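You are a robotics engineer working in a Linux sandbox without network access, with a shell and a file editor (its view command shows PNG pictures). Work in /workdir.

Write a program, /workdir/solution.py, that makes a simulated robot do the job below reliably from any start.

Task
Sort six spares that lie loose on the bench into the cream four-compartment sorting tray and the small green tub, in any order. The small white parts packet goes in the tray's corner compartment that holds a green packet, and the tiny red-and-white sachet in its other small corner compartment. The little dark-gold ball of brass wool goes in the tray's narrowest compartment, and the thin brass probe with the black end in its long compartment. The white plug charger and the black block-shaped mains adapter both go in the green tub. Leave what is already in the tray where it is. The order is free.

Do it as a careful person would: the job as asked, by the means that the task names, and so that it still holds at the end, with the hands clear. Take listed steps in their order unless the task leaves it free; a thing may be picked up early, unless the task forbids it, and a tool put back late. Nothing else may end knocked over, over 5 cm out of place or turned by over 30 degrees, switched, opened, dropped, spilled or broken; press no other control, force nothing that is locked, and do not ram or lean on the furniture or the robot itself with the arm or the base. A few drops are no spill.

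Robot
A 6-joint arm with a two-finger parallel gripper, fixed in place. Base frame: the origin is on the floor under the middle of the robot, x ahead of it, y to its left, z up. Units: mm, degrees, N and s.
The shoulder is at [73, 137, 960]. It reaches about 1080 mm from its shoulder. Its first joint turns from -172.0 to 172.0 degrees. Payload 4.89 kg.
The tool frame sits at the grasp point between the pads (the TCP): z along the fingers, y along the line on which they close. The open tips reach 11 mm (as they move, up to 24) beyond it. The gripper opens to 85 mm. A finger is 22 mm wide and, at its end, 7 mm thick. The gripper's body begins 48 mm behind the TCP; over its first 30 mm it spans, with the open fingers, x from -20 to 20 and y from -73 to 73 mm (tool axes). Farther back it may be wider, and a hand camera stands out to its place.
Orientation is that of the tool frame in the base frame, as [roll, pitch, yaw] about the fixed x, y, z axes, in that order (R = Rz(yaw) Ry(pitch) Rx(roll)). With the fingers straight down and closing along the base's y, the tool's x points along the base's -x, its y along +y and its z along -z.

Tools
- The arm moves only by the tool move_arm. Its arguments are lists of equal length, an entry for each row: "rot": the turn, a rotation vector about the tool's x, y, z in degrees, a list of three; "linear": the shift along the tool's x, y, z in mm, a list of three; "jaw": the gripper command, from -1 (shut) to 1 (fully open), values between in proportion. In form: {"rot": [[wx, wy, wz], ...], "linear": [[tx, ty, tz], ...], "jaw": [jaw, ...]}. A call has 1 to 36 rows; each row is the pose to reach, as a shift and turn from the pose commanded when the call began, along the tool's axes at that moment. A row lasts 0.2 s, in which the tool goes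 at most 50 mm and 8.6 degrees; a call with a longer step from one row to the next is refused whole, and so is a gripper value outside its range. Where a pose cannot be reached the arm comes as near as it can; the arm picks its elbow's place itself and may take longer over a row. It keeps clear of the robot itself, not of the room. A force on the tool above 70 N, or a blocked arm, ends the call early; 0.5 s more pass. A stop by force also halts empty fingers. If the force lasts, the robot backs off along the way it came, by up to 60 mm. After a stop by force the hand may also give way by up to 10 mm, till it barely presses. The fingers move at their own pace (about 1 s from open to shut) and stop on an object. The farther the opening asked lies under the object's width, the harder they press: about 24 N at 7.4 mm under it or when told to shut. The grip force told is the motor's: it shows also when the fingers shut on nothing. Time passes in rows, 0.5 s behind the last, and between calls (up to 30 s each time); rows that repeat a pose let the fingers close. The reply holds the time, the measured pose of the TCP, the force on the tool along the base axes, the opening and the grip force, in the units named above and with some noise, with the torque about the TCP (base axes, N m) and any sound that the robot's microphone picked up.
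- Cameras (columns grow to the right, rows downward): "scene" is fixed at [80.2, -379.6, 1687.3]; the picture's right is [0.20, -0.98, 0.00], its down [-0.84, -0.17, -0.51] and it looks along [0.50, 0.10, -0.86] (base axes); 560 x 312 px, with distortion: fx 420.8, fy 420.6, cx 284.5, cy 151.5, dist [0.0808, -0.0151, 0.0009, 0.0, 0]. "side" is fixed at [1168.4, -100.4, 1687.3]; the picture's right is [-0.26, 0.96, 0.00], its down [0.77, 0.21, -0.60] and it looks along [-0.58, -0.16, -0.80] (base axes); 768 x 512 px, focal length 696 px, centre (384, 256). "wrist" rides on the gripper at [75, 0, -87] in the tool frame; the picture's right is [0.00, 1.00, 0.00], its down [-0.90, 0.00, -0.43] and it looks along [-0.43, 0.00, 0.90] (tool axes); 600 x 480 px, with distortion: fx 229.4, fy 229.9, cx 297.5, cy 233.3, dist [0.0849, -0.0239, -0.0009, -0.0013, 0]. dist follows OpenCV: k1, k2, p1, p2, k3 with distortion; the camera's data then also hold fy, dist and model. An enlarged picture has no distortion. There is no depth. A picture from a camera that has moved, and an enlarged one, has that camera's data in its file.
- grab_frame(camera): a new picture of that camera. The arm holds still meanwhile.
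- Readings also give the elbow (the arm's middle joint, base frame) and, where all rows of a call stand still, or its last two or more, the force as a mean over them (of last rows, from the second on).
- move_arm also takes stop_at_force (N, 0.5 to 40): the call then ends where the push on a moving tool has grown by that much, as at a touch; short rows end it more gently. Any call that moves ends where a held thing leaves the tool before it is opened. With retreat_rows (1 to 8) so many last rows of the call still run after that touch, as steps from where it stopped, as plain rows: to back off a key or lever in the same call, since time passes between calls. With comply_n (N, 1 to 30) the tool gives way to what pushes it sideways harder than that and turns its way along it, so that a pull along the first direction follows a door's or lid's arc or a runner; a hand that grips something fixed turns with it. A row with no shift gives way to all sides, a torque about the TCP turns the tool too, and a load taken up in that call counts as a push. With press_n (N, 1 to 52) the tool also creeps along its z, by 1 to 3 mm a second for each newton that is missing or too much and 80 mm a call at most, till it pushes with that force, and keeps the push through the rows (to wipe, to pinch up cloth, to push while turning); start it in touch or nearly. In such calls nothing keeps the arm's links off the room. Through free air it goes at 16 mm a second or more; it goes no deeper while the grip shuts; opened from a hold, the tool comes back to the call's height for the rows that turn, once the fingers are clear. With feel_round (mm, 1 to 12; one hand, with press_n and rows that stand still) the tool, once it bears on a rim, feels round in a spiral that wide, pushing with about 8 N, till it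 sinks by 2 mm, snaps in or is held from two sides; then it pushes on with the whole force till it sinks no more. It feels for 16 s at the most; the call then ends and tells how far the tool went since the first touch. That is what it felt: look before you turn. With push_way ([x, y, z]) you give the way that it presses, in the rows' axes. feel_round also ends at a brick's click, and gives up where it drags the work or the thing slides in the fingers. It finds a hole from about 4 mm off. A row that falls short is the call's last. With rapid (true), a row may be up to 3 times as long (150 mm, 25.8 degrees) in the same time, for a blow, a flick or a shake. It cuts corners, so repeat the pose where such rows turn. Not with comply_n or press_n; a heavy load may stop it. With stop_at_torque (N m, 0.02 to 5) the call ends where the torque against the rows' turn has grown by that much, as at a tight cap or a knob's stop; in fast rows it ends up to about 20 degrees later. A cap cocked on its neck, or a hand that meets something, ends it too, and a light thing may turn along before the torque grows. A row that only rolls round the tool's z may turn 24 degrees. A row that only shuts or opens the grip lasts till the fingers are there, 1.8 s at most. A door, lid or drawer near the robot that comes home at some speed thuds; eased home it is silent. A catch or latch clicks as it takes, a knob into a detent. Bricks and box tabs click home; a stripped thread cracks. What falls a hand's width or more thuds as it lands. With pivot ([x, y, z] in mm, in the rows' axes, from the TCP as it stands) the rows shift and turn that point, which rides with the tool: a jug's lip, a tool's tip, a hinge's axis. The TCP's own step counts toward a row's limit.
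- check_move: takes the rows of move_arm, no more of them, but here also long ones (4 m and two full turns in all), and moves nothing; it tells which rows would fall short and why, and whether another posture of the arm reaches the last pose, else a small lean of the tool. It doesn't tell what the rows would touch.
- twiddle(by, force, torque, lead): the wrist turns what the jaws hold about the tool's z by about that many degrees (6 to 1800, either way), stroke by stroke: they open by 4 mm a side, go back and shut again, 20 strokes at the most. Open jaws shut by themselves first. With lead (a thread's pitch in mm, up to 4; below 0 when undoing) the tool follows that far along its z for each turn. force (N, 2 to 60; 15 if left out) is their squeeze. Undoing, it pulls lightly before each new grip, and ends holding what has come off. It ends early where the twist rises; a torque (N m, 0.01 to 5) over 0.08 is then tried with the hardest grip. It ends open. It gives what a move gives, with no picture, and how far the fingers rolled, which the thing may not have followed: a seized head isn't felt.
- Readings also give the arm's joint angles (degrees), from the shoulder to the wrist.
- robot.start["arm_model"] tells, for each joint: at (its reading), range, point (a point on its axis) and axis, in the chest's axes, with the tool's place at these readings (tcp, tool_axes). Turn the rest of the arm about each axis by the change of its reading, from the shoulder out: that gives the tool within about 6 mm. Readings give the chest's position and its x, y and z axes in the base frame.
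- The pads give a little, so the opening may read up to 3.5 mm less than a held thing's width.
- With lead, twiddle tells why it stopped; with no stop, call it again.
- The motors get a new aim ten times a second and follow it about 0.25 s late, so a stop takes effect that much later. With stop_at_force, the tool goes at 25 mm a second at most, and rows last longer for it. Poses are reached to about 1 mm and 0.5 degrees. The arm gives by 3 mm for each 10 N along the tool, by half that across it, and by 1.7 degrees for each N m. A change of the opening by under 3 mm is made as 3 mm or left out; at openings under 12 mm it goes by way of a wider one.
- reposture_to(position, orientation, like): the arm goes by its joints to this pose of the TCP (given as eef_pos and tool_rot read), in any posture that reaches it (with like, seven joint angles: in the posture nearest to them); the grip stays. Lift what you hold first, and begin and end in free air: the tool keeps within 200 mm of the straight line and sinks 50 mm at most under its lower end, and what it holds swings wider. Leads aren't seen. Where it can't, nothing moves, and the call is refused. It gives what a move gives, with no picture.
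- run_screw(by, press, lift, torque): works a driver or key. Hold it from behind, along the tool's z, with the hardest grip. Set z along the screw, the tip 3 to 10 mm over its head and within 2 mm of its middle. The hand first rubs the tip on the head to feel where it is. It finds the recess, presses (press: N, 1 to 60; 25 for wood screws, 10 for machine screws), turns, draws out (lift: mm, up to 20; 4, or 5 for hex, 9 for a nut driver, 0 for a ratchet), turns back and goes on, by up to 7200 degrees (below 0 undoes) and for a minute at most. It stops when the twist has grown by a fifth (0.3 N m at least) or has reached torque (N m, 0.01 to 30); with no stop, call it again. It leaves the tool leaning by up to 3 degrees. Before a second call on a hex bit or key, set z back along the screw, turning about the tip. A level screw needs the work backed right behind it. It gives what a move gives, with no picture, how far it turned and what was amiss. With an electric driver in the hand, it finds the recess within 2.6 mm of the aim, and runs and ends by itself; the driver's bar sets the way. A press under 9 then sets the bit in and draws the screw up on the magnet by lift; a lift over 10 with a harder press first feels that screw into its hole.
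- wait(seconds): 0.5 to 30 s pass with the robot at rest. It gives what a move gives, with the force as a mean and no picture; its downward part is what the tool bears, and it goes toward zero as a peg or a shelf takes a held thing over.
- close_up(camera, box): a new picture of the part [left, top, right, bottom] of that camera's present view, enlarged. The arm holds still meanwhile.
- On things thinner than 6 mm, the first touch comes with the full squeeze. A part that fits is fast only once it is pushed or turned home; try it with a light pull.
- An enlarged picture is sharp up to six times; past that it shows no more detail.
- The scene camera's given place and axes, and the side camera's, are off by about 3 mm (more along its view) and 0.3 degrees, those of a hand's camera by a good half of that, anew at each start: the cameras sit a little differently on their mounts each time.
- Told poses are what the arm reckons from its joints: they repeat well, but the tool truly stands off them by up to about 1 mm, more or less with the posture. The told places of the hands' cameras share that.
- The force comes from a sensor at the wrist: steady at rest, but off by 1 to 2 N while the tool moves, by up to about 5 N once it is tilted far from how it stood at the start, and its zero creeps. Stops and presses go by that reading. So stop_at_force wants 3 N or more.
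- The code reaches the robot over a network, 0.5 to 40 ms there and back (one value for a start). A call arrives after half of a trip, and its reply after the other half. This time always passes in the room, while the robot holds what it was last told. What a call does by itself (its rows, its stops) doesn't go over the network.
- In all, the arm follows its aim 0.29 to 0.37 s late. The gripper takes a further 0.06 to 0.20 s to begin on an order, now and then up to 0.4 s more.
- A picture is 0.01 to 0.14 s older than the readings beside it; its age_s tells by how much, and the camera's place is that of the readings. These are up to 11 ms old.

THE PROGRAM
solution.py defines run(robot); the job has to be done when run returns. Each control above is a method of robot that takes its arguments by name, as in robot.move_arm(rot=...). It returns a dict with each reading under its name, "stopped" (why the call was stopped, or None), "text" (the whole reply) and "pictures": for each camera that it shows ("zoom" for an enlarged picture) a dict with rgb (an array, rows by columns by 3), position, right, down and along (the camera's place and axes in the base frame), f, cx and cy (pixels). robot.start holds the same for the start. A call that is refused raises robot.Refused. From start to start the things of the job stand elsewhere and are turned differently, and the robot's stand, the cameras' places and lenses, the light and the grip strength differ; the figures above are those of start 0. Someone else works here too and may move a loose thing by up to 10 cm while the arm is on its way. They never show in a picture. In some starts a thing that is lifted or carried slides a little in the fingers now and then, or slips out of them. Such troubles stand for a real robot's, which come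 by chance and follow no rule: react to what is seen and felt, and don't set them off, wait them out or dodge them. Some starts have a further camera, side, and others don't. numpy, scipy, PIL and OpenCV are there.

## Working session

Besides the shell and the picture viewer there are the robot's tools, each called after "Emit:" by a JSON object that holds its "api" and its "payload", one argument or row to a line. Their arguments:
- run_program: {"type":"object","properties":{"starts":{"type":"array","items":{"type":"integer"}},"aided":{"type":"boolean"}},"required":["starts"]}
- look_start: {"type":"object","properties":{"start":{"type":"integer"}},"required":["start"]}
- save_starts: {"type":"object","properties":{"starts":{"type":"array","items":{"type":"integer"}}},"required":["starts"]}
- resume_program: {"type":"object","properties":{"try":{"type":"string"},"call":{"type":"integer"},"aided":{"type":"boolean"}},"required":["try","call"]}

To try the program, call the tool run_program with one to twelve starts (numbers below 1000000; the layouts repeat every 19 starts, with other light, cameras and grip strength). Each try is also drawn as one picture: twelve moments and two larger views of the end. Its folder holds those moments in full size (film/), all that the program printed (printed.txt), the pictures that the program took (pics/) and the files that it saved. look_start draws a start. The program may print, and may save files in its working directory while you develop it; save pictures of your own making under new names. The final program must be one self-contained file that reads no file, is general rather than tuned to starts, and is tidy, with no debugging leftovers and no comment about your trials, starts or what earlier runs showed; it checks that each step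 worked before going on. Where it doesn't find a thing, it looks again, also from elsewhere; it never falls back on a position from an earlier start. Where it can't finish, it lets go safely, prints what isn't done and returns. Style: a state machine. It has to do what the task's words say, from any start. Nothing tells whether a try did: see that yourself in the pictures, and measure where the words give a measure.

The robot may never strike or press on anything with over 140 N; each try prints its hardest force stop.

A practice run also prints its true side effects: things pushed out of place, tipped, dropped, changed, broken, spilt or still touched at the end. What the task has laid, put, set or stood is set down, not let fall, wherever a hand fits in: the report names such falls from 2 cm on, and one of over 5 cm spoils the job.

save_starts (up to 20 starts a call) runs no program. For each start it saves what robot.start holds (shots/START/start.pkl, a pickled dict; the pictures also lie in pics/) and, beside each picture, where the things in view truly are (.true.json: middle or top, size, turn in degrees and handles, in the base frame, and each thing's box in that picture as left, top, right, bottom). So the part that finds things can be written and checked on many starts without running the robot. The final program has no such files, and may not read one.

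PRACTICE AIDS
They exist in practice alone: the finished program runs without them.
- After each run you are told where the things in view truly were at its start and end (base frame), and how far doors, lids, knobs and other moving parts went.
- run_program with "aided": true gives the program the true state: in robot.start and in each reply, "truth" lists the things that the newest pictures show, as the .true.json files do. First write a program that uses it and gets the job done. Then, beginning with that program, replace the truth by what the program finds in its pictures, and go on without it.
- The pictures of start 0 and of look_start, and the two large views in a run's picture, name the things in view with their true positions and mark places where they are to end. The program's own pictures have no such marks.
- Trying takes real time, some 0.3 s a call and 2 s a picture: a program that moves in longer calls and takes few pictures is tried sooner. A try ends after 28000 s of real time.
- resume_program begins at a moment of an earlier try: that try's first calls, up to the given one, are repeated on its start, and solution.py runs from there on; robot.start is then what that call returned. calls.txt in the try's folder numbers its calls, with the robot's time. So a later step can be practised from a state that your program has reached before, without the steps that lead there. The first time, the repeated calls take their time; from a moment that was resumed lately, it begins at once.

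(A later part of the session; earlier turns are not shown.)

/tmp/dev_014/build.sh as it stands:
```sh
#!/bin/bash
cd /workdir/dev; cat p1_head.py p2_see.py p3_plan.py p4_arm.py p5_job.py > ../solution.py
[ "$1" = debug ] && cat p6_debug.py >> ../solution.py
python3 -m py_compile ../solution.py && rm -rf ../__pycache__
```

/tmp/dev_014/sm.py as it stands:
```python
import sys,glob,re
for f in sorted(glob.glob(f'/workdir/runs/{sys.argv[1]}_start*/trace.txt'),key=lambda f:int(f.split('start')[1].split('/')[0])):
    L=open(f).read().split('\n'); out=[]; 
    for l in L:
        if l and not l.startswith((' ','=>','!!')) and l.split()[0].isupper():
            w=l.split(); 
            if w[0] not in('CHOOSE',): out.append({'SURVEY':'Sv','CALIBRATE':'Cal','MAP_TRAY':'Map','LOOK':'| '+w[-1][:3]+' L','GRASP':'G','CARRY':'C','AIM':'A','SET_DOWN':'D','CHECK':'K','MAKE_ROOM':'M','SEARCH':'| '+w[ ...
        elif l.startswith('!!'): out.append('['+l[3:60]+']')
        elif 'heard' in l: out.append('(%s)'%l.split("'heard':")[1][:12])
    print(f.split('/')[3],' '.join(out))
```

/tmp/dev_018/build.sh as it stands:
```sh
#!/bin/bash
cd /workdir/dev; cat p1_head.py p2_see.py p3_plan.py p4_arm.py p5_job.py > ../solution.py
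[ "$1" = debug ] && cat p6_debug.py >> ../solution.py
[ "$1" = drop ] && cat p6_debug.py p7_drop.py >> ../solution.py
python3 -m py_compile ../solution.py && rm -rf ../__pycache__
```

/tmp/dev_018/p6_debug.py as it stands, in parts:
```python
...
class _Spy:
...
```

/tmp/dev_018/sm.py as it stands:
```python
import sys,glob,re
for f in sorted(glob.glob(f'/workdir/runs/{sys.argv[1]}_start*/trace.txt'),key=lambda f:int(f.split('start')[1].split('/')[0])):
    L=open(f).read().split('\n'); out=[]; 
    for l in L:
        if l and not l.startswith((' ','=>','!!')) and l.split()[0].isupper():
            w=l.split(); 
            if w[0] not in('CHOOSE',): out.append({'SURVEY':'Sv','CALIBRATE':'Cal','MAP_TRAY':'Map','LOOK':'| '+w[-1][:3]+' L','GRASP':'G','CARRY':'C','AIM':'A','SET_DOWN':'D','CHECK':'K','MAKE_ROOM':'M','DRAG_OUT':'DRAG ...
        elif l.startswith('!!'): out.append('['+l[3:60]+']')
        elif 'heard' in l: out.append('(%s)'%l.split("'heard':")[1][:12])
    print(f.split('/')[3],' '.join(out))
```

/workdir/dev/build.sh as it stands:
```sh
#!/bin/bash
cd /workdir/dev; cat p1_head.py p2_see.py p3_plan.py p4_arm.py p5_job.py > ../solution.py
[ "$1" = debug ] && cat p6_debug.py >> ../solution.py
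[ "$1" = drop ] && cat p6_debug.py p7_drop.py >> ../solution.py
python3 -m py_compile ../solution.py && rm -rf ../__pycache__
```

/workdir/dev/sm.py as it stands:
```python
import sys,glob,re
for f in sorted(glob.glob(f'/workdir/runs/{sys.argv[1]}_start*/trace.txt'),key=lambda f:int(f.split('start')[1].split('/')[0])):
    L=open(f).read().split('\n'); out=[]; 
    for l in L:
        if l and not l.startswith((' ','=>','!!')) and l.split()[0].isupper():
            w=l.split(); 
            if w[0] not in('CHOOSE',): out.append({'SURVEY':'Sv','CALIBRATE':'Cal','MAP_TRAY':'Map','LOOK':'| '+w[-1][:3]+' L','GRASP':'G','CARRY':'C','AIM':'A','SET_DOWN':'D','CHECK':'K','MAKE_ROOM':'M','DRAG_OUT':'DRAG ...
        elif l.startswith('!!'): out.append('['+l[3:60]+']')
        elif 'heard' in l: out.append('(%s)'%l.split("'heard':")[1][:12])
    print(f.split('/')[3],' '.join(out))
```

Emit:
{"api": "run_program", "payload": {
  "starts": [119,123,67,68,69,70],
  "aided": true
}}

```text
start 119: the program ran to its end; ended at 307 s after 192 calls; force stops 0; side effects: none; picture: runs/024_start119/film.png
truly, at the start (base frame, mm): plug charger middle [564.0, -322.0, 762.0], turned -82.0 degrees; green tub top [813.0, -35.0, 752.0], turned -135.0 degrees; mains adapter middle [701.0, -218.0, 763.0], turned 162.0 degrees; brass wool ball middle [597.0, -228.0, 760.0], turned 177.0 degrees; front middle compartment top [696.0, -429.0, 752.0], turned -144.0 degrees; brass probe middle [690.0, -139.0, 754.0], turned -135.0 degrees; long back compartment top [754.0, -507.0, 752.0], turned -144.0 degrees; paste sachet middle [465.0, -265.0, 752.0], turned 87.0 degrees; front left compartment top [753.0, -388.0, 752.0], turned -144.0 degrees; narrow parts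 packet middle [394.0, -233.0, 759.0], turned 66.0 degrees; front right compartment top [640.0, -470.0, 752.0], turned -144.0 degrees
truly, at the end (base frame, mm): plug charger middle [807.0, -42.0, 773.0], turned 46.0 degrees; green tub top [814.0, -35.0, 752.0], turned -135.0 degrees; mains adapter middle [833.0, -14.0, 765.0], turned 136.0 degrees; brass wool ball middle [677.0, -415.0, 763.0], turned -133.0 degrees; front middle compartment top [696.0, -429.0, 752.0], turned -144.0 degrees; brass probe middle [714.0, -515.0, 757.0], turned -58.0 degrees; long back compartment top [754.0, -507.0, 752.0], turned -144.0 degrees; paste sachet middle [723.0, -376.0, 756.0], turned -151.0 degrees; front left compartment top [753.0, -388.0, 752.0], turned -144.0 degrees; narrow parts packet middle [630.0, -450.0, 761.0], turned 126.0 degrees; front right compartment top [640.0, -470.0, 752.0], turned -144.0 degrees; charging board middle [750.0, -509.0, 755.0], turned -125.0 degrees; sorting tray middle [721.0, -461.0, 762.0], turned -144.0 degrees; charging board middle [765.0, -504.0, 753.0], turned -52.0 degrees; camera cover middle [720.0, -452.0, 755.0], turned -53.0 degrees; camera cover middle [717.0, -451.0, 753.0], turned -46.0 degrees
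truly, parts that move: middle storage box front latch turns from 0 (shut) to 80 (open) degrees: 0 at the start, 0 to 0 on the way, 0 at the end; top storage box front latch turns from 0 (shut) to 80 (open) degrees: 0 at the start, 0 to 0 on the way, 0 at the end; bottom storage box front latch turns from 0 (shut) to 80 (open) degrees: 0 at the start, 0 to 0 on the way, 0 at the end; temperature up key slides from 0 (shut) to 2 (open) mm: -0 at the start, -0 to -0 on the way, -0 at the end; temperature down key slides from 0 (shut) to 2 (open) mm: -0 at the start, -0 to -0 on the way, -0 at the end; top storage box lid turns from 0 (shut) to 170 (open) degrees: -0 at the start, -0 to -0 on the way, -0 at the end; middle storage box lid turns from 0 (shut) to 170 (open) degrees: -0 at the start, -0 to -0 on the way, -0 at the end; front carton flap turns from 0 (shut) to 190 (open) degrees: 172 at the start, 172 to 172 on the way, 172 at the end
CARRY: Slipped ; all six spares are sorted

start 123: the program ran to its end; ended at 301 s after 187 calls; force stops 0; side effects: none; picture: runs/024_start123/film.png
truly, at the start (base frame, mm): plug charger middle [516.0, -368.0, 762.0], turned -125.0 degrees; green tub top [778.0, -71.0, 752.0], turned -135.0 degrees; mains adapter middle [733.0, 75.0, 763.0], turned 166.0 degrees; brass wool ball middle [528.0, -274.0, 760.0], turned -125.0 degrees; front middle compartment top [661.0, -465.0, 752.0], turned -144.0 degrees; brass probe middle [655.0, -174.0, 754.0], turned -135.0 degrees; long back compartment top [719.0, -542.0, 752.0], turned -144.0 degrees; paste sachet middle [737.0, -179.0, 752.0], turned 180.0 degrees; front left compartment top [718.0, -423.0, 752.0], turned -144.0 degrees; narrow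 parts packet middle [489.0, -117.0, 759.0], turned 20.0 degrees; front right compartment top [605.0, -505.0, 752.0], turned -144.0 degrees; short parts packet middle [621.0, -528.0, 761.0], turned -135.0 degrees; temperature up key middle [445.0, -663.0, 802.0], slid to -0.0 (shut 0.0, open 2.0); antenna strip middle [667.0, -443.0, 753.0], turned -60.0 degrees; temperature down key middle [445.0, -663.0, 786.0], slid to -0.0 (shut 0.0, open 2.0); separator power switch middle [425.0, -684.0, 796.0], turned to -12.0 degrees (shut -12.0, open 12.0)
truly, at the end (base frame, mm): plug charger middle [770.0, -79.0, 773.0], turned 46.0 degrees; green tub top [778.0, -71.0, 752.0], turned -135.0 degrees; mains adapter middle [798.0, -51.0, 765.0], turned 136.0 degrees; brass wool ball middle [639.0, -451.0, 763.0], turned -59.0 degrees; front middle compartment top [661.0, -465.0, 752.0], turned -144.0 degrees; brass probe middle [681.0, -566.0, 756.0], turned -84.0 degrees; long back compartment top [719.0, -542.0, 752.0], turned -144.0 degrees; paste sachet middle [694.0, -421.0, 755.0], turned -136.0 degrees; front left compartment top [718.0, -423.0, 752.0], turned -144.0 degrees; narrow parts packet middle [591.0, -492.0, 761.0], turned -54.0 degrees; front right compartment top [605.0, -505.0, 752.0], turned -144.0 degrees; charging board middle [715.0, -543.0, 755.0], turned -125.0 degrees; sorting tray middle [686.0, -496.0, 762.0], turned -144.0 degrees; charging board middle [730.0, -539.0, 753.0], turned -52.0 degrees; camera cover middle [685.0, -487.0, 755.0], turned -53.0 degrees; camera cover middle [682.0, -487.0, 753.0], turned -46.0 degrees
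truly, parts that move: temperature up key slides from 0 (shut) to 2 (open) mm: -0 at the start, -0 to -0 on the way, -0 at the end; temperature down key slides from 0 (shut) to 2 (open) mm: -0 at the start, -0 to -0 on the way, -0 at the end; separator power switch turns from -12 (shut) to 12 (open) degrees: -12 at the start, -12 to -12 on the way, -12 at the end; middle storage box front latch turns from 0 (shut) to 80 (open) degrees: 0 at the start, 0 to 0 on the way, 0 at the end; top storage box front latch turns from 0 (shut) to 80 (open) degrees: 0 at the start, 0 to 0 on the way, 0 at the end; bottom storage box front latch turns from 0 (shut) to 80 (open) degrees: 0 at the start, 0 to 0 on the way, 0 at the end; top storage box lid turns from 0 (shut) to 170 (open) degrees: -0 at the start, -0 to -0 on the way, -0 at the end; middle storage box lid turns from 0 (shut) to 170 (open) degrees: -0 at the start, -0 to -0 on the way, -0 at the end
all six spares are sorted

start 67: the program ran to its end; ended at 343 s after 211 calls; force stops 0; side effects: none; picture: runs/024_start67/film.png
truly, at the start (base frame, mm): plug charger middle [643.0, -170.0, 762.0], turned -76.0 degrees; green tub top [813.0, -35.0, 752.0], turned -135.0 degrees; mains adapter middle [754.0, 112.0, 763.0], turned 162.0 degrees; brass wool ball middle [509.0, -382.0, 760.0], turned -97.0 degrees; front middle compartment top [696.0, -429.0, 752.0], turned -144.0 degrees; brass probe middle [690.0, -139.0, 754.0], turned -135.0 degrees; long back compartment top [754.0, -507.0, 752.0], turned -144.0 degrees; paste sachet middle [402.0, -252.0, 752.0], turned -77.0 degrees; front left compartment top [753.0, -388.0, 752.0], turned -144.0 degrees; narrow parts packet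 middle [699.0, -235.0, 759.0], turned 9.0 degrees; front right compartment top [640.0, -470.0, 752.0], turned -144.0 degrees
truly, at the end (base frame, mm): plug charger middle [807.0, -43.0, 773.0], turned 46.0 degrees; green tub top [813.0, -36.0, 752.0], turned -135.0 degrees; mains adapter middle [833.0, -16.0, 765.0], turned 136.0 degrees; brass wool ball middle [676.0, -414.0, 763.0], turned -31.0 degrees; front middle compartment top [696.0, -430.0, 752.0], turned -144.0 degrees; brass probe middle [716.0, -529.0, 756.0], turned -84.0 degrees; long back compartment top [755.0, -507.0, 752.0], turned -144.0 degrees; paste sachet middle [729.0, -386.0, 755.0], turned 43.0 degrees; front left compartment top [753.0, -388.0, 752.0], turned -144.0 degrees; narrow parts packet middle [627.0, -456.0, 761.0], turned -54.0 degrees; front right compartment top [640.0, -470.0, 752.0], turned -144.0 degrees; charging board middle [750.0, -508.0, 755.0], turned -125.0 degrees; charging board middle [765.0, -504.0, 753.0], turned -52.0 degrees; sorting tray middle [721.0, -461.0, 762.0], turned -144.0 degrees; camera cover middle [720.0, -452.0, 755.0], turned -53.0 degrees; camera cover middle [717.0, -451.0, 753.0], turned -46.0 degrees
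truly, parts that move: middle storage box front latch turns from 0 (shut) to 80 (open) degrees: 0 at the start, 0 to 0 on the way, 0 at the end; top storage box front latch turns from 0 (shut) to 80 (open) degrees: 0 at the start, 0 to 0 on the way, 0 at the end; bottom storage box front latch turns from 0 (shut) to 80 (open) degrees: 0 at the start, 0 to 0 on the way, 0 at the end; temperature up key slides from 0 (shut) to 2 (open) mm: -0 at the start, -0 to -0 on the way, -0 at the end; temperature down key slides from 0 (shut) to 2 (open) mm: -0 at the start, -0 to -0 on the way, -0 at the end; separator power switch turns from -12 (shut) to 12 (open) degrees: -12 at the start, -12 to -12 on the way, -12 at the end; top storage box lid turns from 0 (shut) to 170 (open) degrees: -0 at the start, -0 to -0 on the way, -0 at the end; middle storage box lid turns from 0 (shut) to 170 (open) degrees: -0 at the start, -0 to -0 on the way, -0 at the end
all six spares are sorted

start 68: the program ran to its end; ended at 303 s after 179 calls; force stops 0; side effects: none; picture: runs/024_start68/film.png
truly, at the start (base frame, mm): plug charger middle [550.0, -57.0, 762.0], turned -21.0 degrees; green tub top [813.0, -35.0, 752.0], turned -135.0 degrees; mains adapter middle [493.0, -125.0, 763.0], turned -124.0 degrees; brass wool ball middle [571.0, -330.0, 760.0], turned -22.0 degrees; front middle compartment top [696.0, -429.0, 752.0], turned -144.0 degrees; brass probe middle [690.0, -139.0, 754.0], turned -135.0 degrees; long back compartment top [754.0, -507.0, 752.0], turned -144.0 degrees; paste sachet middle [740.0, -134.0, 752.0], turned 180.0 degrees; front left compartment top [753.0, -388.0, 752.0], turned -144.0 degrees; narrow parts packet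 middle [397.0, -240.0, 759.0], turned -7.0 degrees; front right compartment top [640.0, -470.0, 752.0], turned -144.0 degrees; good parts tub middle [813.0, -35.0, 770.0], turned -135.0 degrees
truly, at the end (base frame, mm): plug charger middle [808.0, -40.0, 773.0], turned 45.0 degrees; green tub top [814.0, -35.0, 752.0], turned -135.0 degrees; mains adapter middle [833.0, -14.0, 765.0], turned 135.0 degrees; brass wool ball middle [676.0, -414.0, 763.0], turned 44.0 degrees; front middle compartment top [696.0, -430.0, 752.0], turned -144.0 degrees; brass probe middle [718.0, -529.0, 756.0], turned -84.0 degrees; long back compartment top [755.0, -507.0, 752.0], turned -144.0 degrees; paste sachet middle [729.0, -384.0, 755.0], turned -137.0 degrees; front left compartment top [753.0, -388.0, 752.0], turned -144.0 degrees; narrow parts packet middle [626.0, -454.0, 761.0], turned -54.0 degrees; front right compartment top [640.0, -470.0, 752.0], turned -144.0 degrees; charging board middle [750.0, -508.0, 755.0], turned -125.0 degrees; sorting tray middle [721.0, -461.0, 762.0], turned -144.0 degrees; charging board middle [765.0, -503.0, 753.0], turned -52.0 degrees; camera cover middle [720.0, -452.0, 755.0], turned -53.0 degrees; camera cover middle [717.0, -451.0, 753.0], turned -46.0 degrees
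truly, parts that move: front carton flap turns from 0 (shut) to 190 (open) degrees: 172 at the start, 172 to 172 on the way, 172 at the end; carton lid turns from 0 (shut) to 200 (open) degrees: 187.2 at the start, 187.2 to 187.2 on the way, 187.2 at the end
all six spares are sorted

start 69: the program ran to its end; ended at 287 s after 177 calls; force stops 0; side effects: none; picture: runs/024_start69/film.png
truly, at the start (base frame, mm): plug charger middle [614.0, 2.0, 762.0], turned -174.0 degrees; green tub top [849.0, 0.0, 752.0], turned -135.0 degrees; mains adapter middle [562.0, -81.0, 763.0], turned -19.0 degrees; brass wool ball middle [480.0, -117.0, 760.0], turned -56.0 degrees; front middle compartment top [731.0, -394.0, 752.0], turned -144.0 degrees; brass probe middle [726.0, -103.0, 754.0], turned -135.0 degrees; long back compartment top [790.0, -471.0, 752.0], turned -144.0 degrees; paste sachet middle [583.0, -295.0, 752.0], turned -18.0 degrees; front left compartment top [789.0, -352.0, 752.0], turned -144.0 degrees; narrow parts packet middle [548.0, -172.0, 759.0], turned -90.0 degrees; front right compartment top [675.0, -435.0, 752.0], turned -144.0 degrees; antenna strip middle [738.0, -372.0, 753.0], turned -60.0 degrees; SIM tray middle [790.0, -323.0, 755.0], turned -65.0 degrees; short parts packet middle [692.0, -457.0, 761.0], turned -135.0 degrees; SIM tray middle [791.0, -340.0, 753.0], turned -63.0 degrees; SIM tray middle [801.0, -330.0, 755.0], turned -65.0 degrees
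truly, at the end (base frame, mm): plug charger middle [840.0, -8.0, 773.0], turned 45.0 degrees; green tub top [848.0, 0.0, 752.0], turned -135.0 degrees; mains adapter middle [868.0, 20.0, 765.0], turned -45.0 degrees; brass wool ball middle [711.0, -380.0, 763.0], turned -6.0 degrees; front middle compartment top [731.0, -394.0, 752.0], turned -144.0 degrees; brass probe middle [752.0, -494.0, 756.0], turned -84.0 degrees; long back compartment top [790.0, -472.0, 752.0], turned -144.0 degrees; paste sachet middle [765.0, -349.0, 755.0], turned 43.0 degrees; front left compartment top [789.0, -353.0, 752.0], turned -144.0 degrees; narrow parts packet middle [661.0, -420.0, 761.0], turned -54.0 degrees; front right compartment top [676.0, -435.0, 752.0], turned -144.0 degrees; charging board middle [786.0, -473.0, 755.0], turned -125.0 degrees; sorting tray middle [757.0, -426.0, 762.0], turned -144.0 degrees; charging board middle [800.0, -468.0, 753.0], turned -52.0 degrees; camera cover middle [756.0, -417.0, 755.0], turned -53.0 degrees; camera cover middle [752.0, -416.0, 753.0], turned -46.0 degrees
truly, parts that move: top storage box front latch turns from 0 (shut) to 80 (open) degrees: 0 at the start, 0 to 0 on the way, 0 at the end; middle storage box front latch turns from 0 (shut) to 80 (open) degrees: 0 at the start, 0 to 0 on the way, 0 at the end; bottom storage box front latch turns from 0 (shut) to 80 (open) degrees: 0 at the start, 0 to 0 on the way, 0 at the end; temperature up key slides from 0 (shut) to 2 (open) mm: -0 at the start, -0 to -0 on the way, -0 at the end; temperature down key slides from 0 (shut) to 2 (open) mm: -0 at the start, -0 to -0 on the way, -0 at the end; separator power switch turns from -12 (shut) to 12 (open) degrees: -12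 at the start, -12 to -12 on the way, -12 at the end; vacuum button slides from 0 (shut) to 2 (open) mm: -0 at the start, -0 to -0 on the way, -0 at the end; top storage box lid turns from 0 (shut) to 170 (open) degrees: -0 at the start, -0 to -0 on the way, -0 at the end
all six spares are sorted

start 70: the program ran to its end; ended at 307 s after 192 calls; force stops 0; side effects: none; picture: runs/024_start70/film.png
truly, at the start (base frame, mm): plug charger middle [414.0, -261.0, 762.0], turned 114.0 degrees; green tub top [813.0, -35.0, 752.0], turned -135.0 degrees; mains adapter middle [735.0, 117.0, 763.0], turned 131.0 degrees; brass wool ball middle [511.0, -325.0, 760.0], turned -77.0 degrees; front middle compartment top [696.0, -429.0, 752.0], turned -144.0 degrees; brass probe middle [690.0, -138.0, 754.0], turned -135.0 degrees; long back compartment top [755.0, -507.0, 752.0], turned -144.0 degrees; paste sachet middle [477.0, -146.0, 752.0], turned -117.0 degrees; front left compartment top [753.0, -388.0, 752.0], turned -144.0 degrees; narrow parts packet middle [567.0, -129.0, 759.0], turned -22.0 degrees; front right compartment top [640.0, -470.0, 752.0], turned -144.0 degrees; vacuum button middle [437.0, -673.0, 796.0], slid to -0.0 (shut 0.0, open 2.0); separator power switch middle [460.0, -649.0, 796.0], turned to -12.0 degrees (shut -12.0, open 12.0); temperature up key middle [481.0, -628.0, 802.0], slid to -0.0 (shut 0.0, open 2.0); temperature down key middle [481.0, -628.0, 786.0], slid to -0.0 (shut 0.0, open 2.0); top storage box front latch middle [563.0, -716.0, 938.0], turned to 0.0 degrees (shut 0.0, open 80.0)
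truly, at the end (base frame, mm): plug charger middle [806.0, -42.0, 773.0], turned 45.0 degrees; green tub top [813.0, -35.0, 752.0], turned -135.0 degrees; mains adapter middle [832.0, -16.0, 765.0], turned 136.0 degrees; brass wool ball middle [675.0, -414.0, 763.0], turned -11.0 degrees; front middle compartment top [696.0, -429.0, 752.0], turned -144.0 degrees; brass probe middle [723.0, -516.0, 756.0], turned -90.0 degrees; long back compartment top [755.0, -507.0, 752.0], turned -144.0 degrees; paste sachet middle [728.0, -386.0, 755.0], turned 43.0 degrees; front left compartment top [753.0, -388.0, 752.0], turned -144.0 degrees; narrow parts packet middle [626.0, -455.0, 761.0], turned -54.0 degrees; front right compartment top [640.0, -470.0, 752.0], turned -144.0 degrees; charging board middle [760.0, -496.0, 755.0], turned -154.0 degrees; sorting tray middle [721.0, -461.0, 762.0], turned -144.0 degrees; charging board middle [770.0, -500.0, 753.0], turned -48.0 degrees; camera cover middle [720.0, -452.0, 755.0], turned -53.0 degrees; camera cover middle [717.0, -451.0, 753.0], turned -46.0 degrees
truly, parts that move: vacuum button slides from 0 (shut) to 2 (open) mm: -0 at the start, -0 to -0 on the way, -0 at the end; separator power switch turns from -12 (shut) to 12 (open) degrees: -12 at the start, -12 to -12 on the way, -12 at the end; temperature up key slides from 0 (shut) to 2 (open) mm: -0 at the start, -0 to -0 on the way, -0 at the end; temperature down key slides from 0 (shut) to 2 (open) mm: -0 at the start, -0 to -0 on the way, -0 at the end; top storage box front latch turns from 0 (shut) to 80 (open) degrees: 0 at the start, 0 to 0 on the way, 0 at the end; middle storage box front latch turns from 0 (shut) to 80 (open) degrees: 0 at the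 start, 0 to 0 on the way, 0 at the end; bottom storage box front latch turns from 0 (shut) to 80 (open) degrees: 0 at the start, 0 to 0 on the way, 0 at the end; top storage box lid turns from 0 (shut) to 170 (open) degrees: -0 at the start, -0 to -0 on the way, -0 at the end
CARRY: Slipped ; all six spares are sorted
```

```bash
cd /workdir; python3 dev/sm.py 024; grep -n "" runs/024_start70/trace.txt | awk '/LOOK probe/{f=1} f' | head -90 | cut -c1-220
```

```text
024_start67 Sv Cal Map | ada L | ada SEARCH | ada L G C A D K M K | sac L G C A D K | pro L G C A D K | cha L G C A D K | pac L G C A D K | bal L G C A D K FINAL_CHECK FINISH [all six spares are sorted]
024_start68 Sv Cal Map | ada L G C A D K M K | cha L G C A D K | pac L G C A D K | sac L G C A D K | pro L G C A D K | bal L G C A D K FINAL_CHECK FINISH [all six spares are sorted]
024_start69 Sv Cal Map | ada L G C A D K M K | cha L G C A D K | pac L G C A D K | sac L G C A D K | pro L G C A D K | bal L G C A D K FINAL_CHECK FINISH [all six spares are sorted]
024_start70 Sv Cal Map | ada L G C A D K M K | cha L G C A D K | pac L G C A D K | sac L G C A D K | pro L G C ( 'thud'}) [CARRY: Slipped ] RECOVER | pro SEARCH | pro L K | bal L G C A D K FINAL_CHECK FINISH [all six spares are sorted]
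024_start119 Sv Cal Map | ada L G C [CARRY: Slipped ] RECOVER | ada SEARCH | ada L G C A D K M K | cha L G C A D K | pac L G C A D K | sac L G C A D K | pro L G C A D K | bal L G C A D K FINAL_CHECK FINISH [all six spares are sorted]
024_start123 Sv Cal Map | ada L G C A D K M K | cha L G C A D K | pac L G C A D K | sac L G C A D K | pro L G C A D K | bal L G C A D K FINAL_CHECK FINISH [all six spares are sorted]
197:LOOK probe
198:  139 t232 mv10 [723.8, -171.1, 842.8] g85.3/0.0N F[0.1, -1.1, 0.2]  
199:  140 pic 24
200:=> ['probe(693.5,-143.0,y135,h8,b750,s1.00)'] true [690.0, -138.0, 754.0] -135.0 [cpu 0.3]
201:GRASP probe
202:  141 t235 mv3 [693.7, -142.5, 825.6] g24.5/0.1N F[0.3, -1.2, 0.7]  
203:  142 t238 mv15G [693.9, -142.9, 778.9] g24.5/0.0N F[0.1, -0.5, 0.8]  
204:  143 t240 mv8G [693.5, -142.8, 773.8] g24.5/0.1N F[0.7, -0.5, 1.2] stopped in row 8: the force on the tool changed by as much as was asked; the commanded pose now lies on the ro 
205:  144 t241 mv2 [693.5, -142.8, 773.8] g24.5/0.0N F[0.7, -0.2, 1.0]  
206:  145 t243 mv3 [693.3, -143.2, 774.7] g7.2/26.5N F[0.4, -0.6, 1.8]  
207:=> along 0 open 24 cross False cost 0.0 mid [-0.2 -0.  19.8] [cpu 0.0]
208:CARRY probe
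209:  146 check every row is in reach
210:  147 t245 mv4 [693.1, -142.6, 818.3] g7.2/26.6N F[0.2, -0.1, -0.7] inhand [ 5. -0. 21.] tilt 90  
211:  148 t247 mv9 [601.0, -363.3, 818.6] g7.2/26.5N F[1.1, 0.2, 0.1] inhand [ 5. -0. 23.] tilt 89  
212:  149 t250 mv8 [722.5, -529.5, 820.1] g0.0/19.4N F[0.0, -0.5, 0.2] inhand [-2. 14. 64.] tilt 90 stopped in row 8: the held thing left the tool; the commanded pose is now the measured one {'heard': 'thud'}
213:!! CARRY: Slipped 
214:RECOVER probe
215:  150 t251 mv2 [722.5, -529.5, 820.1] g0.0/19.3N F[0.1, -0.5, 0.0] inhand [-2. 14. 64.] tilt 90  
216:  151 t252 mv3 [722.5, -529.5, 820.2] g6.1/0.0N F[0.1, -0.4, -0.1]  
217:  152 t253 mv3 [722.3, -529.5, 849.5] g6.1/0.1N F[0.4, -0.4, -0.4]  
218:CHOOSE probe
219:SEARCH probe
220:  153 check every row is in reach
221:  154 t255 mv7 [775.1, -499.7, 970.9] g85.3/0.0N F[0.1, -1.0, 0.1]  
222:  155 pic 25
223:  156 check every row is in reach
224:  157 t258 mv4 [710.3, -589.6, 969.0] g85.3/0.0N F[0.1, 0.0, 0.1]  
225:  158 pic 26
226:  159 check every row is in reach
227:  160 t261 mv4 [744.6, -494.0, 949.8] g85.3/0.0N F[0.0, -0.8, 0.3]  
228:  161 pic 27
229:=> ['probe(727.9,-517.0,y-0,h8,b752,s0.99)'] true [723.0, -516.0, 756.0] -90.0 [cpu 3.5]
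230:CHOOSE probe
231:LOOK probe
232:  162 check every row is in reach
233:  163 t264 mv9 [767.9, -517.6, 842.3] g85.3/0.1N F[0.1, -0.8, 1.0]  
234:  164 pic 28
235:=> ['probe(727.9,-517.0,y0,h8,b752,s1.00)'] true [723.0, -516.0, 756.0] -90.0 [cpu 0.4]
236:CHECK probe
237:  165 check every row is in reach
238:  166 t267 mv9 [744.8, -494.1, 949.5] g85.3/0.0N F[0.3, -0.5, 0.3]  
239:  167 pic 29
240:=> probe(727.7,-516.8,y0,h8,b752,s0.99) true [723.0, -516.0, 756.0] -90.0 t90; tub(812.5,-35.8,y45,h40,b750,s0.99) tray(720.8,-461.3,y36,h25,b750,s0.89) [cpu 0.8]
241:CHOOSE probe
242:LOOK ball
243:  168 t270 mv8 [546.4, -345.9, 842.5] g85.3/0.1N F[0.8, -1.3, 0.4]  
244:  169 pic 30
245:=> ['ball(510.7,-325.9,y-19,h21,b750,s1.00)'] true [511.0, -325.0, 760.0] -77.0 [cpu 0.1]
246:GRASP ball
247:  170 t272 mv3 [510.3, -326.4, 825.1] g36.4/0.1N F[0.5, -0.5, 0.6]  
248:  171 t275 mv14G [510.2, -326.1, 780.8] g36.4/0.1N F[0.3, -1.1, 0.5]  
249:  172 t277 mv5G [511.5, -325.5, 776.2] g36.4/0.2N F[0.2, -0.9, 0.7]  
250:  173 t278 mv3 [511.5, -325.5, 776.3] g20.9/26.6N F[0.1, -0.9, 0.8]  
251:=> along 0 open 37 cross False cost 0.0 mid [ 0.6 -0.  15.7] [cpu 0.1]
252:CARRY ball
253:  174 t280 mv4 [511.4, -325.1, 821.5] g20.9/26.2N F[0.0, -0.9, -0.2] inhand [ 0. -0. 15.] tilt 1  
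254:  175 t283 mv11 [625.5, -345.7, 821.3] g20.9/26.4N F[-0.5, -0.4, 0.2] inhand [ 1. -0. 16.] tilt 1  
255:  176 t284 mv4 [676.5, -413.3, 821.3] g20.9/26.4N F[0.2, -0.7, 0.1] inhand [ 1. -0. 16.] tilt 1  
256:=> [[675.8, -414.3], 35.9, [0.0, -0.0], 752.0] [cpu 0.4]
257:AIM ball
258:  177 pic 31
259:=> mid [ 0.6 -0.  15.7] [cpu 0.1]
260:SET_DOWN ball
261:  178 t286 mv2 [676.9, -414.1, 821.3] g20.9/27.2N F[0.1, -0.7, -0.3] inhand [ 1. -0. 16.] tilt 0  
262:  179 t289 mv13G [675.8, -413.7, 785.5] g20.9/27.1N F[0.4, -0.6, 0.1] inhand [ 1.  0. 16.] tilt 1  
263:  180 t292 mv13G [675.9, -413.5, 778.8] g20.9/27.0N F[0.2, -1.0, 1.0] inhand [ 1.  0. 16.] tilt 1 stopped in row 10: the force on the tool changed by as much as was asked; the commanded pose now lies on the r 
264:  181 t293 mv3 [675.8, -413.4, 778.8] g25.6/0.0N F[0.5, -0.7, 0.6] inhand [ 1.  0. 16.] tilt 0  
265:  182 t295 mv7 [676.2, -414.2, 824.0] g25.6/0.1N F[0.0, -0.7, -0.3]  
266:CHECK ball
267:  183 check every row is in reach
268:  184 t296 mv2 [675.8, -413.9, 839.7] g25.6/0.0N F[0.1, -1.1, -0.1]  
269:  185 t300 mv14 [743.8, -494.8, 949.9] g85.0/0.1N F[0.0, -1.0, 0.6]  
270:  186 pic 32
271:=> ball(674.4,-414.8,y35,h21,b752,s1.00) true [675.0, -414.0, 763.0] -11.0 t0; tub(812.5,-35.8,y45,h40,b750,s0.99) tray(721.2,-461.5,y36,h25,b750,s0.90) [cpu 0.3]
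272:CHOOSE ball
273:FINAL_CHECK ball
274:  187 check every row is in reach
275:  188 t303 mv13 [851.3, -73.6, 866.1] g85.0/0.1N F[0.0, -1.2, 0.3]  
276:  189 pic 33
277:  190 check every row is in reach
278:  191 t307 mv13 [745.6, -494.9, 947.9] g85.0/0.1N F[0.6, -0.5, -0.2]  
279:  192 pic 34
280:FINISH ball
281:!! all six spares are sorted
```

```bash
cd /workdir; for s in 123 67; do awk '/LOOK sachet/{f=1} /CHECK sachet/{f=0} f' runs/024_start$s/trace.txt | cut -c1-170; echo; done; grep -h "^=> sachet" runs/024_*/trace.txt | cut -c1-120
```

```text
LOOK sachet
  104 check every row is in reach
  105 t168 mv11 [775.3, -178.0, 844.2] g85.2/0.0N F[-0.1, -0.2, -0.2]  
  106 pic 21
=> ['sachet(736.8,-180.6,y-1,h5,b750,s0.92)'] true [737.0, -179.0, 752.0] 180.0 [cpu 0.4]
GRASP sachet
  107 t170 mv3 [737.0, -181.1, 824.7] g31.6/0.1N F[0.3, -0.2, -0.2]  
  108 t173 mv14G [736.4, -180.4, 779.3] g31.6/0.1N F[-0.1, 0.2, 0.2]  
  109 t175 mv9G [736.5, -180.6, 773.7] g31.6/0.1N F[-0.7, 0.2, 0.6] stopped in row 7: the force on the tool changed by as much as was asked; the commanded pose now lies o
  110 t177 mv3 [736.6, -180.4, 774.7] g20.4/0.1N F[-0.7, 0.2, 3.1]  
  111 t178 mv5P [736.6, -180.4, 774.7] g20.4/0.1N F[-0.7, 0.5, 2.6]  
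  112 t181 mv8P [736.5, -180.4, 774.9] g15.2/17.6N F[-0.6, 0.3, 2.7]  
  113 t182 mv4 [736.5, -180.5, 779.1] g15.2/17.7N F[-0.2, 0.0, -0.4]  
  114 wait g15.2/17.3N
  115 t186 mv4 [736.3, -180.4, 774.8] g15.2/17.7N F[-0.4, -0.5, -0.2]  
  116 t188 mv3 [736.3, -180.4, 774.8] g20.4/0.1N F[-0.2, -0.1, 0.1]  
  117 t189 mv5P [736.4, -180.4, 774.6] g20.4/0.0N F[-0.1, -0.5, 2.5]  
  118 t191 mv8P [736.1, -180.3, 774.7] g15.6/1.6N F[0.1, -0.5, 0.9] stopped in row 5: the held thing left the tool; the commanded pose is now the measured one 
  119 t192 mv4 [736.2, -180.4, 779.0] g15.9/1.7N F[-0.4, 0.3, -0.6]  
  120 wait g15.9/1.9N
  121 t196 mv4 [736.2, -180.4, 775.6] g15.9/1.3N F[-0.5, -0.1, 0.0]  
  122 t198 mv3 [736.2, -180.4, 775.6] g20.8/0.1N F[-0.4, 0.0, 0.0]  
  123 t199 mv5P [736.3, -180.6, 774.6] g20.8/0.1N F[-0.8, 0.1, 2.7]  
  124 t202 mv8P [736.2, -180.6, 774.8] g15.2/10.9N F[-0.6, 0.2, 2.8]  
  125 t203 mv4 [736.2, -180.5, 778.9] g15.2/10.9N F[-0.2, -0.1, -0.3]  
  126 wait g15.2/11.1N
=> along 0 open 32 cross False cost 0.0 mid [-0.3  0.  21.2] [cpu 0.1]
CARRY sachet
  127 check every row is in reach
  128 t207 mv3 [735.8, -180.2, 818.8] g15.2/11.1N F[-0.5, -0.2, -0.5] inhand [-0.  0. 23.] tilt 0  
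  129 t210 mv8 [638.6, -346.5, 819.4] g15.2/10.1N F[-0.3, 0.0, -0.3] inhand [-1.  0. 22.] tilt 0  
  130 t211 mv5 [693.8, -421.9, 818.5] g15.2/11.2N F[-0.7, 0.1, -0.3] inhand [-0. -0. 22.] tilt 0  
=> [[693.6, -421.4], 43.6, [0.0, -0.0], 752.0] [cpu 0.4]
AIM sachet
  131 pic 22
=> mid [-0.3  0.  21.2] [cpu 0.1]
SET_DOWN sachet
  132 t212 mv2 [692.9, -421.4, 818.8] g15.2/10.3N F[-0.5, 0.0, -0.4] inhand [-0.  0. 23.] tilt 0  
  133 t216 mv13G [693.6, -421.1, 783.6] g15.2/10.6N F[-0.7, 0.0, 0.5] inhand [-0. -0. 23.] tilt 0  
  134 t218 mv13G [693.8, -421.4, 777.1] g15.2/10.8N F[-0.6, -0.1, 0.2] inhand [-0.  0. 22.] tilt 0 stopped in row 9: the force on the tool changed by as much as was asked
  135 t219 mv3 [693.8, -421.4, 777.1] g19.6/0.1N F[-0.3, 0.1, 0.2] inhand [-0.  0. 22.] tilt 0  
  136 t221 mv7 [693.9, -421.9, 821.8] g19.6/0.1N F[-0.6, -0.1, -0.2]  

LOOK sachet
  89 t128 mv14 [409.4, -290.9, 843.7] g84.7/0.0N F[0.5, 0.3, 0.1]  
  90 pic 23
=> ['sachet(402.3,-252.7,y103,h5,b750,s1.00)'] true [402.0, -252.0, 752.0] -77.0 [cpu 0.7]
GRASP sachet
  91 t130 mv3 [402.9, -252.8, 824.8] g32.5/0.1N F[0.2, 0.0, 0.2]  
  92 t133 mv14G [402.4, -252.4, 780.1] g32.5/0.1N F[-0.3, 0.3, 0.4]  
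  93 t135 mv10G [402.0, -252.4, 773.6] g32.5/0.1N F[0.3, 0.0, 0.6] stopped in row 8: the force on the tool changed by as much as was asked; the commanded pose now lies on
  94 t137 mv3 [401.7, -252.1, 774.2] g20.3/0.0N F[-1.1, 0.2, 1.9]  
  95 t139 mv5P [401.7, -252.1, 774.2] g20.3/0.1N F[-1.0, 0.2, 2.0]  
  96 t141 mv8P [401.7, -252.0, 774.4] g15.7/0.5N F[0.3, 0.4, -0.1]  
  97 t143 mv4 [401.9, -252.5, 778.7] g15.7/1.1N F[0.4, 0.9, -0.4]  
  98 wait g15.7/1.2N
  99 t147 mv4 [401.8, -252.3, 774.2] g15.7/0.7N F[-0.1, 0.9, 0.0]  
  100 t148 mv3 [401.8, -252.3, 774.2] g20.6/0.1N F[0.1, 0.8, 0.0]  
  101 t150 mv5P [401.8, -252.4, 774.0] g20.6/0.0N F[-0.1, 1.0, 2.6]  
  102 t153 mv8P [401.7, -252.2, 774.2] g15.7/14.5N F[-0.3, 1.4, 2.8]  
  103 t154 mv4 [401.7, -252.1, 778.0] g15.7/14.4N F[0.0, 0.8, -0.5]  
  104 wait g15.7/14.5N
  105 t158 mv3 [401.5, -251.9, 774.7] g15.7/14.1N F[0.0, 0.3, 0.2]  
  106 t160 mv3 [401.5, -251.9, 774.7] g20.6/0.1N F[-0.1, 0.4, 0.0]  
  107 t161 mv5P [401.7, -252.0, 774.2] g20.6/0.1N F[0.1, 0.2, 0.5]  
  108 t164 mv8P [401.6, -252.0, 774.4] g16.1/2.7N F[-0.1, 0.8, 3.4]  
  109 t166 mv4 [402.0, -252.7, 778.0] g16.1/3.1N F[0.4, 0.5, -0.2]  
  110 wait g16.1/2.7N
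=> along 0 open 32 cross False cost 0.0 mid [-0.4  0.  21.1] [cpu 0.1]
CARRY sachet
  111 check every row is in reach
  112 t170 mv4 [401.5, -252.1, 819.1] g16.1/2.6N F[0.4, 0.4, -0.6] inhand [-0.  1. 21.] tilt 2  
  113 t174 mv19 [674.1, -309.4, 819.5] g16.1/3.1N F[-0.3, 0.4, 0.0] inhand [-0.  0. 22.] tilt 2  
  114 t176 mv5 [728.9, -387.1, 819.2] g16.1/2.8N F[0.3, 0.8, -0.3] inhand [-0.  0. 21.] tilt 2  
=> [[729.6, -386.3], 43.4, [0.0, -0.0], 752.0] [cpu 0.4]
AIM sachet
  115 pic 24
=> mid [-0.4  0.  21.1] [cpu 0.1]
SET_DOWN sachet
  116 t177 mv2 [729.9, -386.9, 818.2] g16.1/3.0N F[0.3, 0.5, 0.2] inhand [ 0. -0. 21.] tilt 2  
  117 t181 mv13G [729.3, -386.1, 783.6] g16.1/3.0N F[0.4, 0.6, 0.3] inhand [ 0.  0. 22.] tilt 3  
  118 t184 mv14G [729.3, -386.1, 776.6] g16.1/3.0N F[0.4, 0.6, 1.0] inhand [ 0.  0. 22.] tilt 2 stopped in row 12: the force on the tool changed by as much as was asked; 
  119 t185 mv3 [729.2, -386.0, 776.6] g19.6/0.0N F[0.2, 0.7, 0.4] inhand [ 0.  0. 22.] tilt 0  
  120 t187 mv7 [729.1, -386.0, 821.6] g19.6/0.0N F[0.0, 0.6, -0.6]  

=> sachet(724.2,-376.4,y29,h5,b752,s0.98) true [723.0, -376.0, 756.0] -151.0 t10; tub(814.9,-35.3,y45,h40,b750,s0.99) tr
=> sachet(693.6,-421.7,y43,h5,b752,s0.99) true [694.0, -421.0, 755.0] -136.0 t0; tub(777.5,-71.7,y45,h40,b750,s0.99) tra
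=> sachet(728.9,-385.7,y43,h5,b752,s0.98) true [729.0, -386.0, 755.0] 43.0 t0; tub(813.1,-35.8,y45,h40,b750,s0.99) tray(
=> sachet(729.5,-382.5,y43,h5,b752,s1.00) true [729.0, -384.0, 755.0] -137.0 t0; tub(813.5,-34.0,y45,h40,b750,s0.99) tra
=> sachet(763.9,-348.2,y43,h5,b752,s0.98) true [765.0, -349.0, 755.0] 43.0 t0; tub(847.3,1.1,y45,h40,b750,s0.99) tray(75
=> sachet(726.9,-385.9,y43,h5,b752,s0.98) true [728.0, -386.0, 755.0] 43.0 t0; tub(812.5,-35.8,y45,h40,b750,s0.99) tray(
```

```bash
cd /workdir; awk '/CARRY charger/{f=1} /CHECK charger/{f=0} f' runs/024_start119/trace.txt | cut -c1-170; grep -n "close_up\|grab_frame" runs/019_start123/calls.txt | sed -n 18,34p | cut -c1-150; sed -n 140,160p runs/019_start123/calls.txt | cut -c1-200
```

```text
CARRY charger
  87 t126 mv4 [562.8, -313.1, 825.5] g36.0/38.7N F[-0.3, -0.1, -0.6] inhand [-9. -0. 18.] tilt 0  
  88 t131 mv20 [740.7, -115.5, 824.9] g36.0/38.9N F[0.0, -0.5, -0.5] inhand [-9. -0. 19.] tilt 0  
  89 t132 mv2 [740.4, -115.5, 840.1] g36.0/38.6N F[-0.4, -0.6, -1.0] inhand [-9. -0. 18.] tilt 0  
  90 t134 mv5 [802.3, -48.4, 840.3] g36.0/38.3N F[-0.5, -0.4, -0.2] inhand [-9.  0. 18.] tilt 0  
=> [[801.8, -48.1], 45.3, [16.9, 17.1], 752.0] [cpu 0.0]
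AIM charger
  91 pic 19
=> mid [-0.  -0.  18.3] [cpu 0.1]
SET_DOWN charger
  92 t135 mv5 [796.2, -53.8, 845.4] g36.0/39.2N F[0.8, 0.2, -1.4] inhand [-9.  0. 18.] tilt 24  
  93 t140 mv18G [797.0, -53.7, 794.3] g36.0/38.6N F[0.4, 0.6, -1.6] inhand [-9.  1. 19.] tilt 24  
  94 t142 mv13G [796.2, -53.2, 788.1] g36.0/38.9N F[1.2, 0.4, -0.2] inhand [-9.  0. 18.] tilt 24 stopped in row 11: the force on the tool changed by as much as was asked;
  95 t144 mv3 [796.2, -53.2, 788.1] g39.4/0.0N F[1.1, 0.2, -0.7] inhand [-8.  0. 20.] tilt 19  
  96 t146 mv7 [783.2, -65.7, 829.2] g39.4/0.0N F[0.8, 0.4, -1.5]  
71:71 108.2 s grab_frame
75:75 112.7 s close_up
85:85 132.5 s close_up
87:87 135.5 s close_up
95:95 150.4 s grab_frame
104:104 163.3 s close_up
107:107 166.4 s close_up
133:133 211.4 s close_up
156:156 248.3 s grab_frame
159:159 251.5 s grab_frame
162:162 254.8 s close_up
165:165 260.1 s close_up
168:168 262.6 s grab_frame
171:171 266.2 s grab_frame
173:173 269.9 s grab_frame
175:175 273.9 s grab_frame
178:178 279.1 s grab_frame
140 226.7 s move_arm
141 229.2 s wait
142 230.6 s move_arm
143 232.0 s move_arm
144 233.6 s move_arm
145 236.1 s move_arm
146 237.4 s move_arm
147 240.0 s wait
148 240.2 s check_move
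149 241.6 s move_arm
150 242.8 s move_arm
151 243.9 s move_arm
152 245.3 s move_arm
153 246.5 s move_arm
154 246.5 s check_move
155 248.3 s move_arm
156 248.3 s grab_frame
157 249.2 s check_move
158 251.5 s move_arm
159 251.5 s grab_frame
160 252.7 s check_move
```

Emit:
{"api": "resume_program", "payload": {
  "try": "019_start123",
  "call": 153,
  "aided": true
}}

```text
start 123: the program crashed; ended at 246 s after 0 calls; force stops 0; side effects: paste sachet was let fall 4 cm into its place; picture: runs/025_start123/film.png
truly, at the start (base frame, mm): plug charger middle [516.0, -368.0, 762.0], turned -125.0 degrees; green tub top [778.0, -71.0, 752.0], turned -135.0 degrees; mains adapter middle [733.0, 75.0, 763.0], turned 166.0 degrees; brass wool ball middle [528.0, -274.0, 760.0], turned -125.0 degrees; front middle compartment top [661.0, -465.0, 752.0], turned -144.0 degrees; brass probe middle [655.0, -174.0, 754.0], turned -135.0 degrees; long back compartment top [719.0, -542.0, 752.0], turned -144.0 degrees; paste sachet middle [737.0, -179.0, 752.0], turned 180.0 degrees; front left compartment top [718.0, -423.0, 752.0], turned -144.0 degrees; narrow parts packet middle [489.0, -117.0, 759.0], turned 20.0 degrees; front right compartment top [605.0, -505.0, 752.0], turned -144.0 degrees; short parts packet middle [621.0, -528.0, 761.0], turned -135.0 degrees; temperature up key middle [445.0, -663.0, 802.0], slid to -0.0 (shut 0.0, open 2.0); antenna strip middle [667.0, -443.0, 753.0], turned -60.0 degrees; temperature down key middle [445.0, -663.0, 786.0], slid to -0.0 (shut 0.0, open 2.0); separator power switch middle [425.0, -684.0, 796.0], turned to -12.0 degrees (shut -12.0, open 12.0)
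truly, at the end (base frame, mm): plug charger middle [770.0, -78.0, 773.0], turned 45.0 degrees; green tub top [778.0, -71.0, 752.0], turned -135.0 degrees; mains adapter middle [797.0, -51.0, 765.0], turned 135.0 degrees; brass wool ball middle [528.0, -274.0, 760.0], turned -125.0 degrees; front middle compartment top [661.0, -465.0, 752.0], turned -144.0 degrees; brass probe middle [655.0, -174.0, 754.0], turned -135.0 degrees; long back compartment top [719.0, -542.0, 752.0], turned -144.0 degrees; paste sachet middle [728.0, -104.0, 752.0], turned 134.0 degrees; front left compartment top [718.0, -423.0, 752.0], turned -144.0 degrees; narrow parts packet middle [590.0, -492.0, 761.0], turned -54.0 degrees; front right compartment top [605.0, -505.0, 752.0], turned -144.0 degrees; charging board middle [776.0, -303.0, 755.0], turned -135.0 degrees; charging board middle [790.0, -288.0, 751.0], turned 65.0 degrees; charging board middle [813.0, -267.0, 753.0], turned -102.0 degrees; charging board middle [787.0, -315.0, 753.0], turned -170.0 degrees; charging board middle [810.0, -286.0, 757.0], turned 92.0 degrees
truly, parts that move: temperature up key slides from 0 (shut) to 2 (open) mm: -0 at the start, -0 to -0 on the way, -0 at the end; temperature down key slides from 0 (shut) to 2 (open) mm: -0 at the start, -0 to -0 on the way, -0 at the end; separator power switch turns from -12 (shut) to 12 (open) degrees: -12 at the start, -12 to -12 on the way, -12 at the end
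Traceback (most recent call last):
  File "solution.py", line 1456, in run
    spy=_Spy(robot); job=Job(spy); spy.job=job; real=print
                         ~~~^^^^^
  File "solution.py", line 839, in __init__
    self.white = white_balance(robot.start["pictures"]["wrist"])
                               ~~~~~~~~~~~~~~~~~~~~~~~^^^^^^^^^
KeyError: 'wrist'
```

```bash
cd /workdir/dev; python3 - <<'E'
s=open('p6_debug.py').read()
s=s.replace("    spy=_Spy(robot); job","    spy=_Spy(robot)\n    if 'wrist' not in spy.start['pictures']:\n        spy.start=dict(spy.start,pictures={**robot.grab_frame(camera='wrist')['pictures'],**robot.grab_frame(camera='scene')['pictures']})\n    job")
open('p6_debug.py','w').write(s)
E
./build.sh debug
```

```text
(no output)
```

Emit:
{"api": "resume_program", "payload": {
  "try": "019_start123",
  "call": 153,
  "aided": true
}}

```text
start 123: the program ran to its end; ended at 863 s after 421 calls; force stops 0; side effects: chair was pushed out of place; picture: runs/026_start123/film.png
truly, at the start (base frame, mm): plug charger middle [516.0, -368.0, 762.0], turned -125.0 degrees; green tub top [778.0, -71.0, 752.0], turned -135.0 degrees; mains adapter middle [733.0, 75.0, 763.0], turned 166.0 degrees; brass wool ball middle [528.0, -274.0, 760.0], turned -125.0 degrees; front middle compartment top [661.0, -465.0, 752.0], turned -144.0 degrees; brass probe middle [655.0, -174.0, 754.0], turned -135.0 degrees; long back compartment top [719.0, -542.0, 752.0], turned -144.0 degrees; paste sachet middle [737.0, -179.0, 752.0], turned 180.0 degrees; front left compartment top [718.0, -423.0, 752.0], turned -144.0 degrees; narrow parts packet middle [489.0, -117.0, 759.0], turned 20.0 degrees; front right compartment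 top [605.0, -505.0, 752.0], turned -144.0 degrees; short parts packet middle [621.0, -528.0, 761.0], turned -135.0 degrees; temperature up key middle [445.0, -663.0, 802.0], slid to -0.0 (shut 0.0, open 2.0); antenna strip middle [667.0, -443.0, 753.0], turned -60.0 degrees; temperature down key middle [445.0, -663.0, 786.0], slid to -0.0 (shut 0.0, open 2.0); separator power switch middle [425.0, -684.0, 796.0], turned to -12.0 degrees (shut -12.0, open 12.0)
truly, at the end (base frame, mm): plug charger middle [770.0, -78.0, 773.0], turned 45.0 degrees; green tub top [778.0, -71.0, 752.0], turned -135.0 degrees; mains adapter middle [797.0, -51.0, 765.0], turned 135.0 degrees; brass wool ball middle [642.0, -451.0, 763.0], turned -60.0 degrees; front middle compartment top [661.0, -465.0, 752.0], turned -144.0 degrees; brass probe middle [682.0, -566.0, 756.0], turned -84.0 degrees; long back compartment top [719.0, -542.0, 752.0], turned -144.0 degrees; paste sachet middle [694.0, -422.0, 755.0], turned -136.0 degrees; front left compartment top [718.0, -423.0, 752.0], turned -144.0 degrees; narrow parts packet middle [591.0, -492.0, 761.0], turned -54.0 degrees; front right compartment top [605.0, -505.0, 752.0], turned -144.0 degrees; charging board middle [715.0, -543.0, 755.0], turned -125.0 degrees; sorting tray middle [686.0, -496.0, 762.0], turned -144.0 degrees; charging board middle [730.0, -539.0, 753.0], turned -52.0 degrees; camera cover middle [685.0, -487.0, 755.0], turned -53.0 degrees; camera cover middle [682.0, -487.0, 753.0], turned -46.0 degrees
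truly, parts that move: temperature up key slides from 0 (shut) to 2 (open) mm: -0 at the start, -0 to -0 on the way, -0 at the end; temperature down key slides from 0 (shut) to 2 (open) mm: -0 at the start, -0 to -0 on the way, -0 at the end; separator power switch turns from -12 (shut) to 12 (open) degrees: -12 at the start, -12 to -12 on the way, -12 at the end; top storage box front latch turns from 0 (shut) to 80 (open) degrees: 0 at the start, 0 to 0 on the way, 0 at the end; middle storage box front latch turns from 0 (shut) to 80 (open) degrees: 0 at the start, 0 to 0 on the way, 0 at the end; bottom storage box front latch turns from 0 (shut) to 80 (open) degrees: 0 at the start, 0 to 0 on the way, 0 at the end; top storage box lid turns from 0 (shut) to 170 (open) degrees: -0 at the start, -0 to -0 on the way, -0 at the end; middle storage box lid turns from 0 (shut) to 170 (open) degrees: -0 at the start, -0 to -0 on the way, -0 at the end
the packet is not seen in its place; the fingers shut to 15.9 mm, not on the sachet; not done: packet
```

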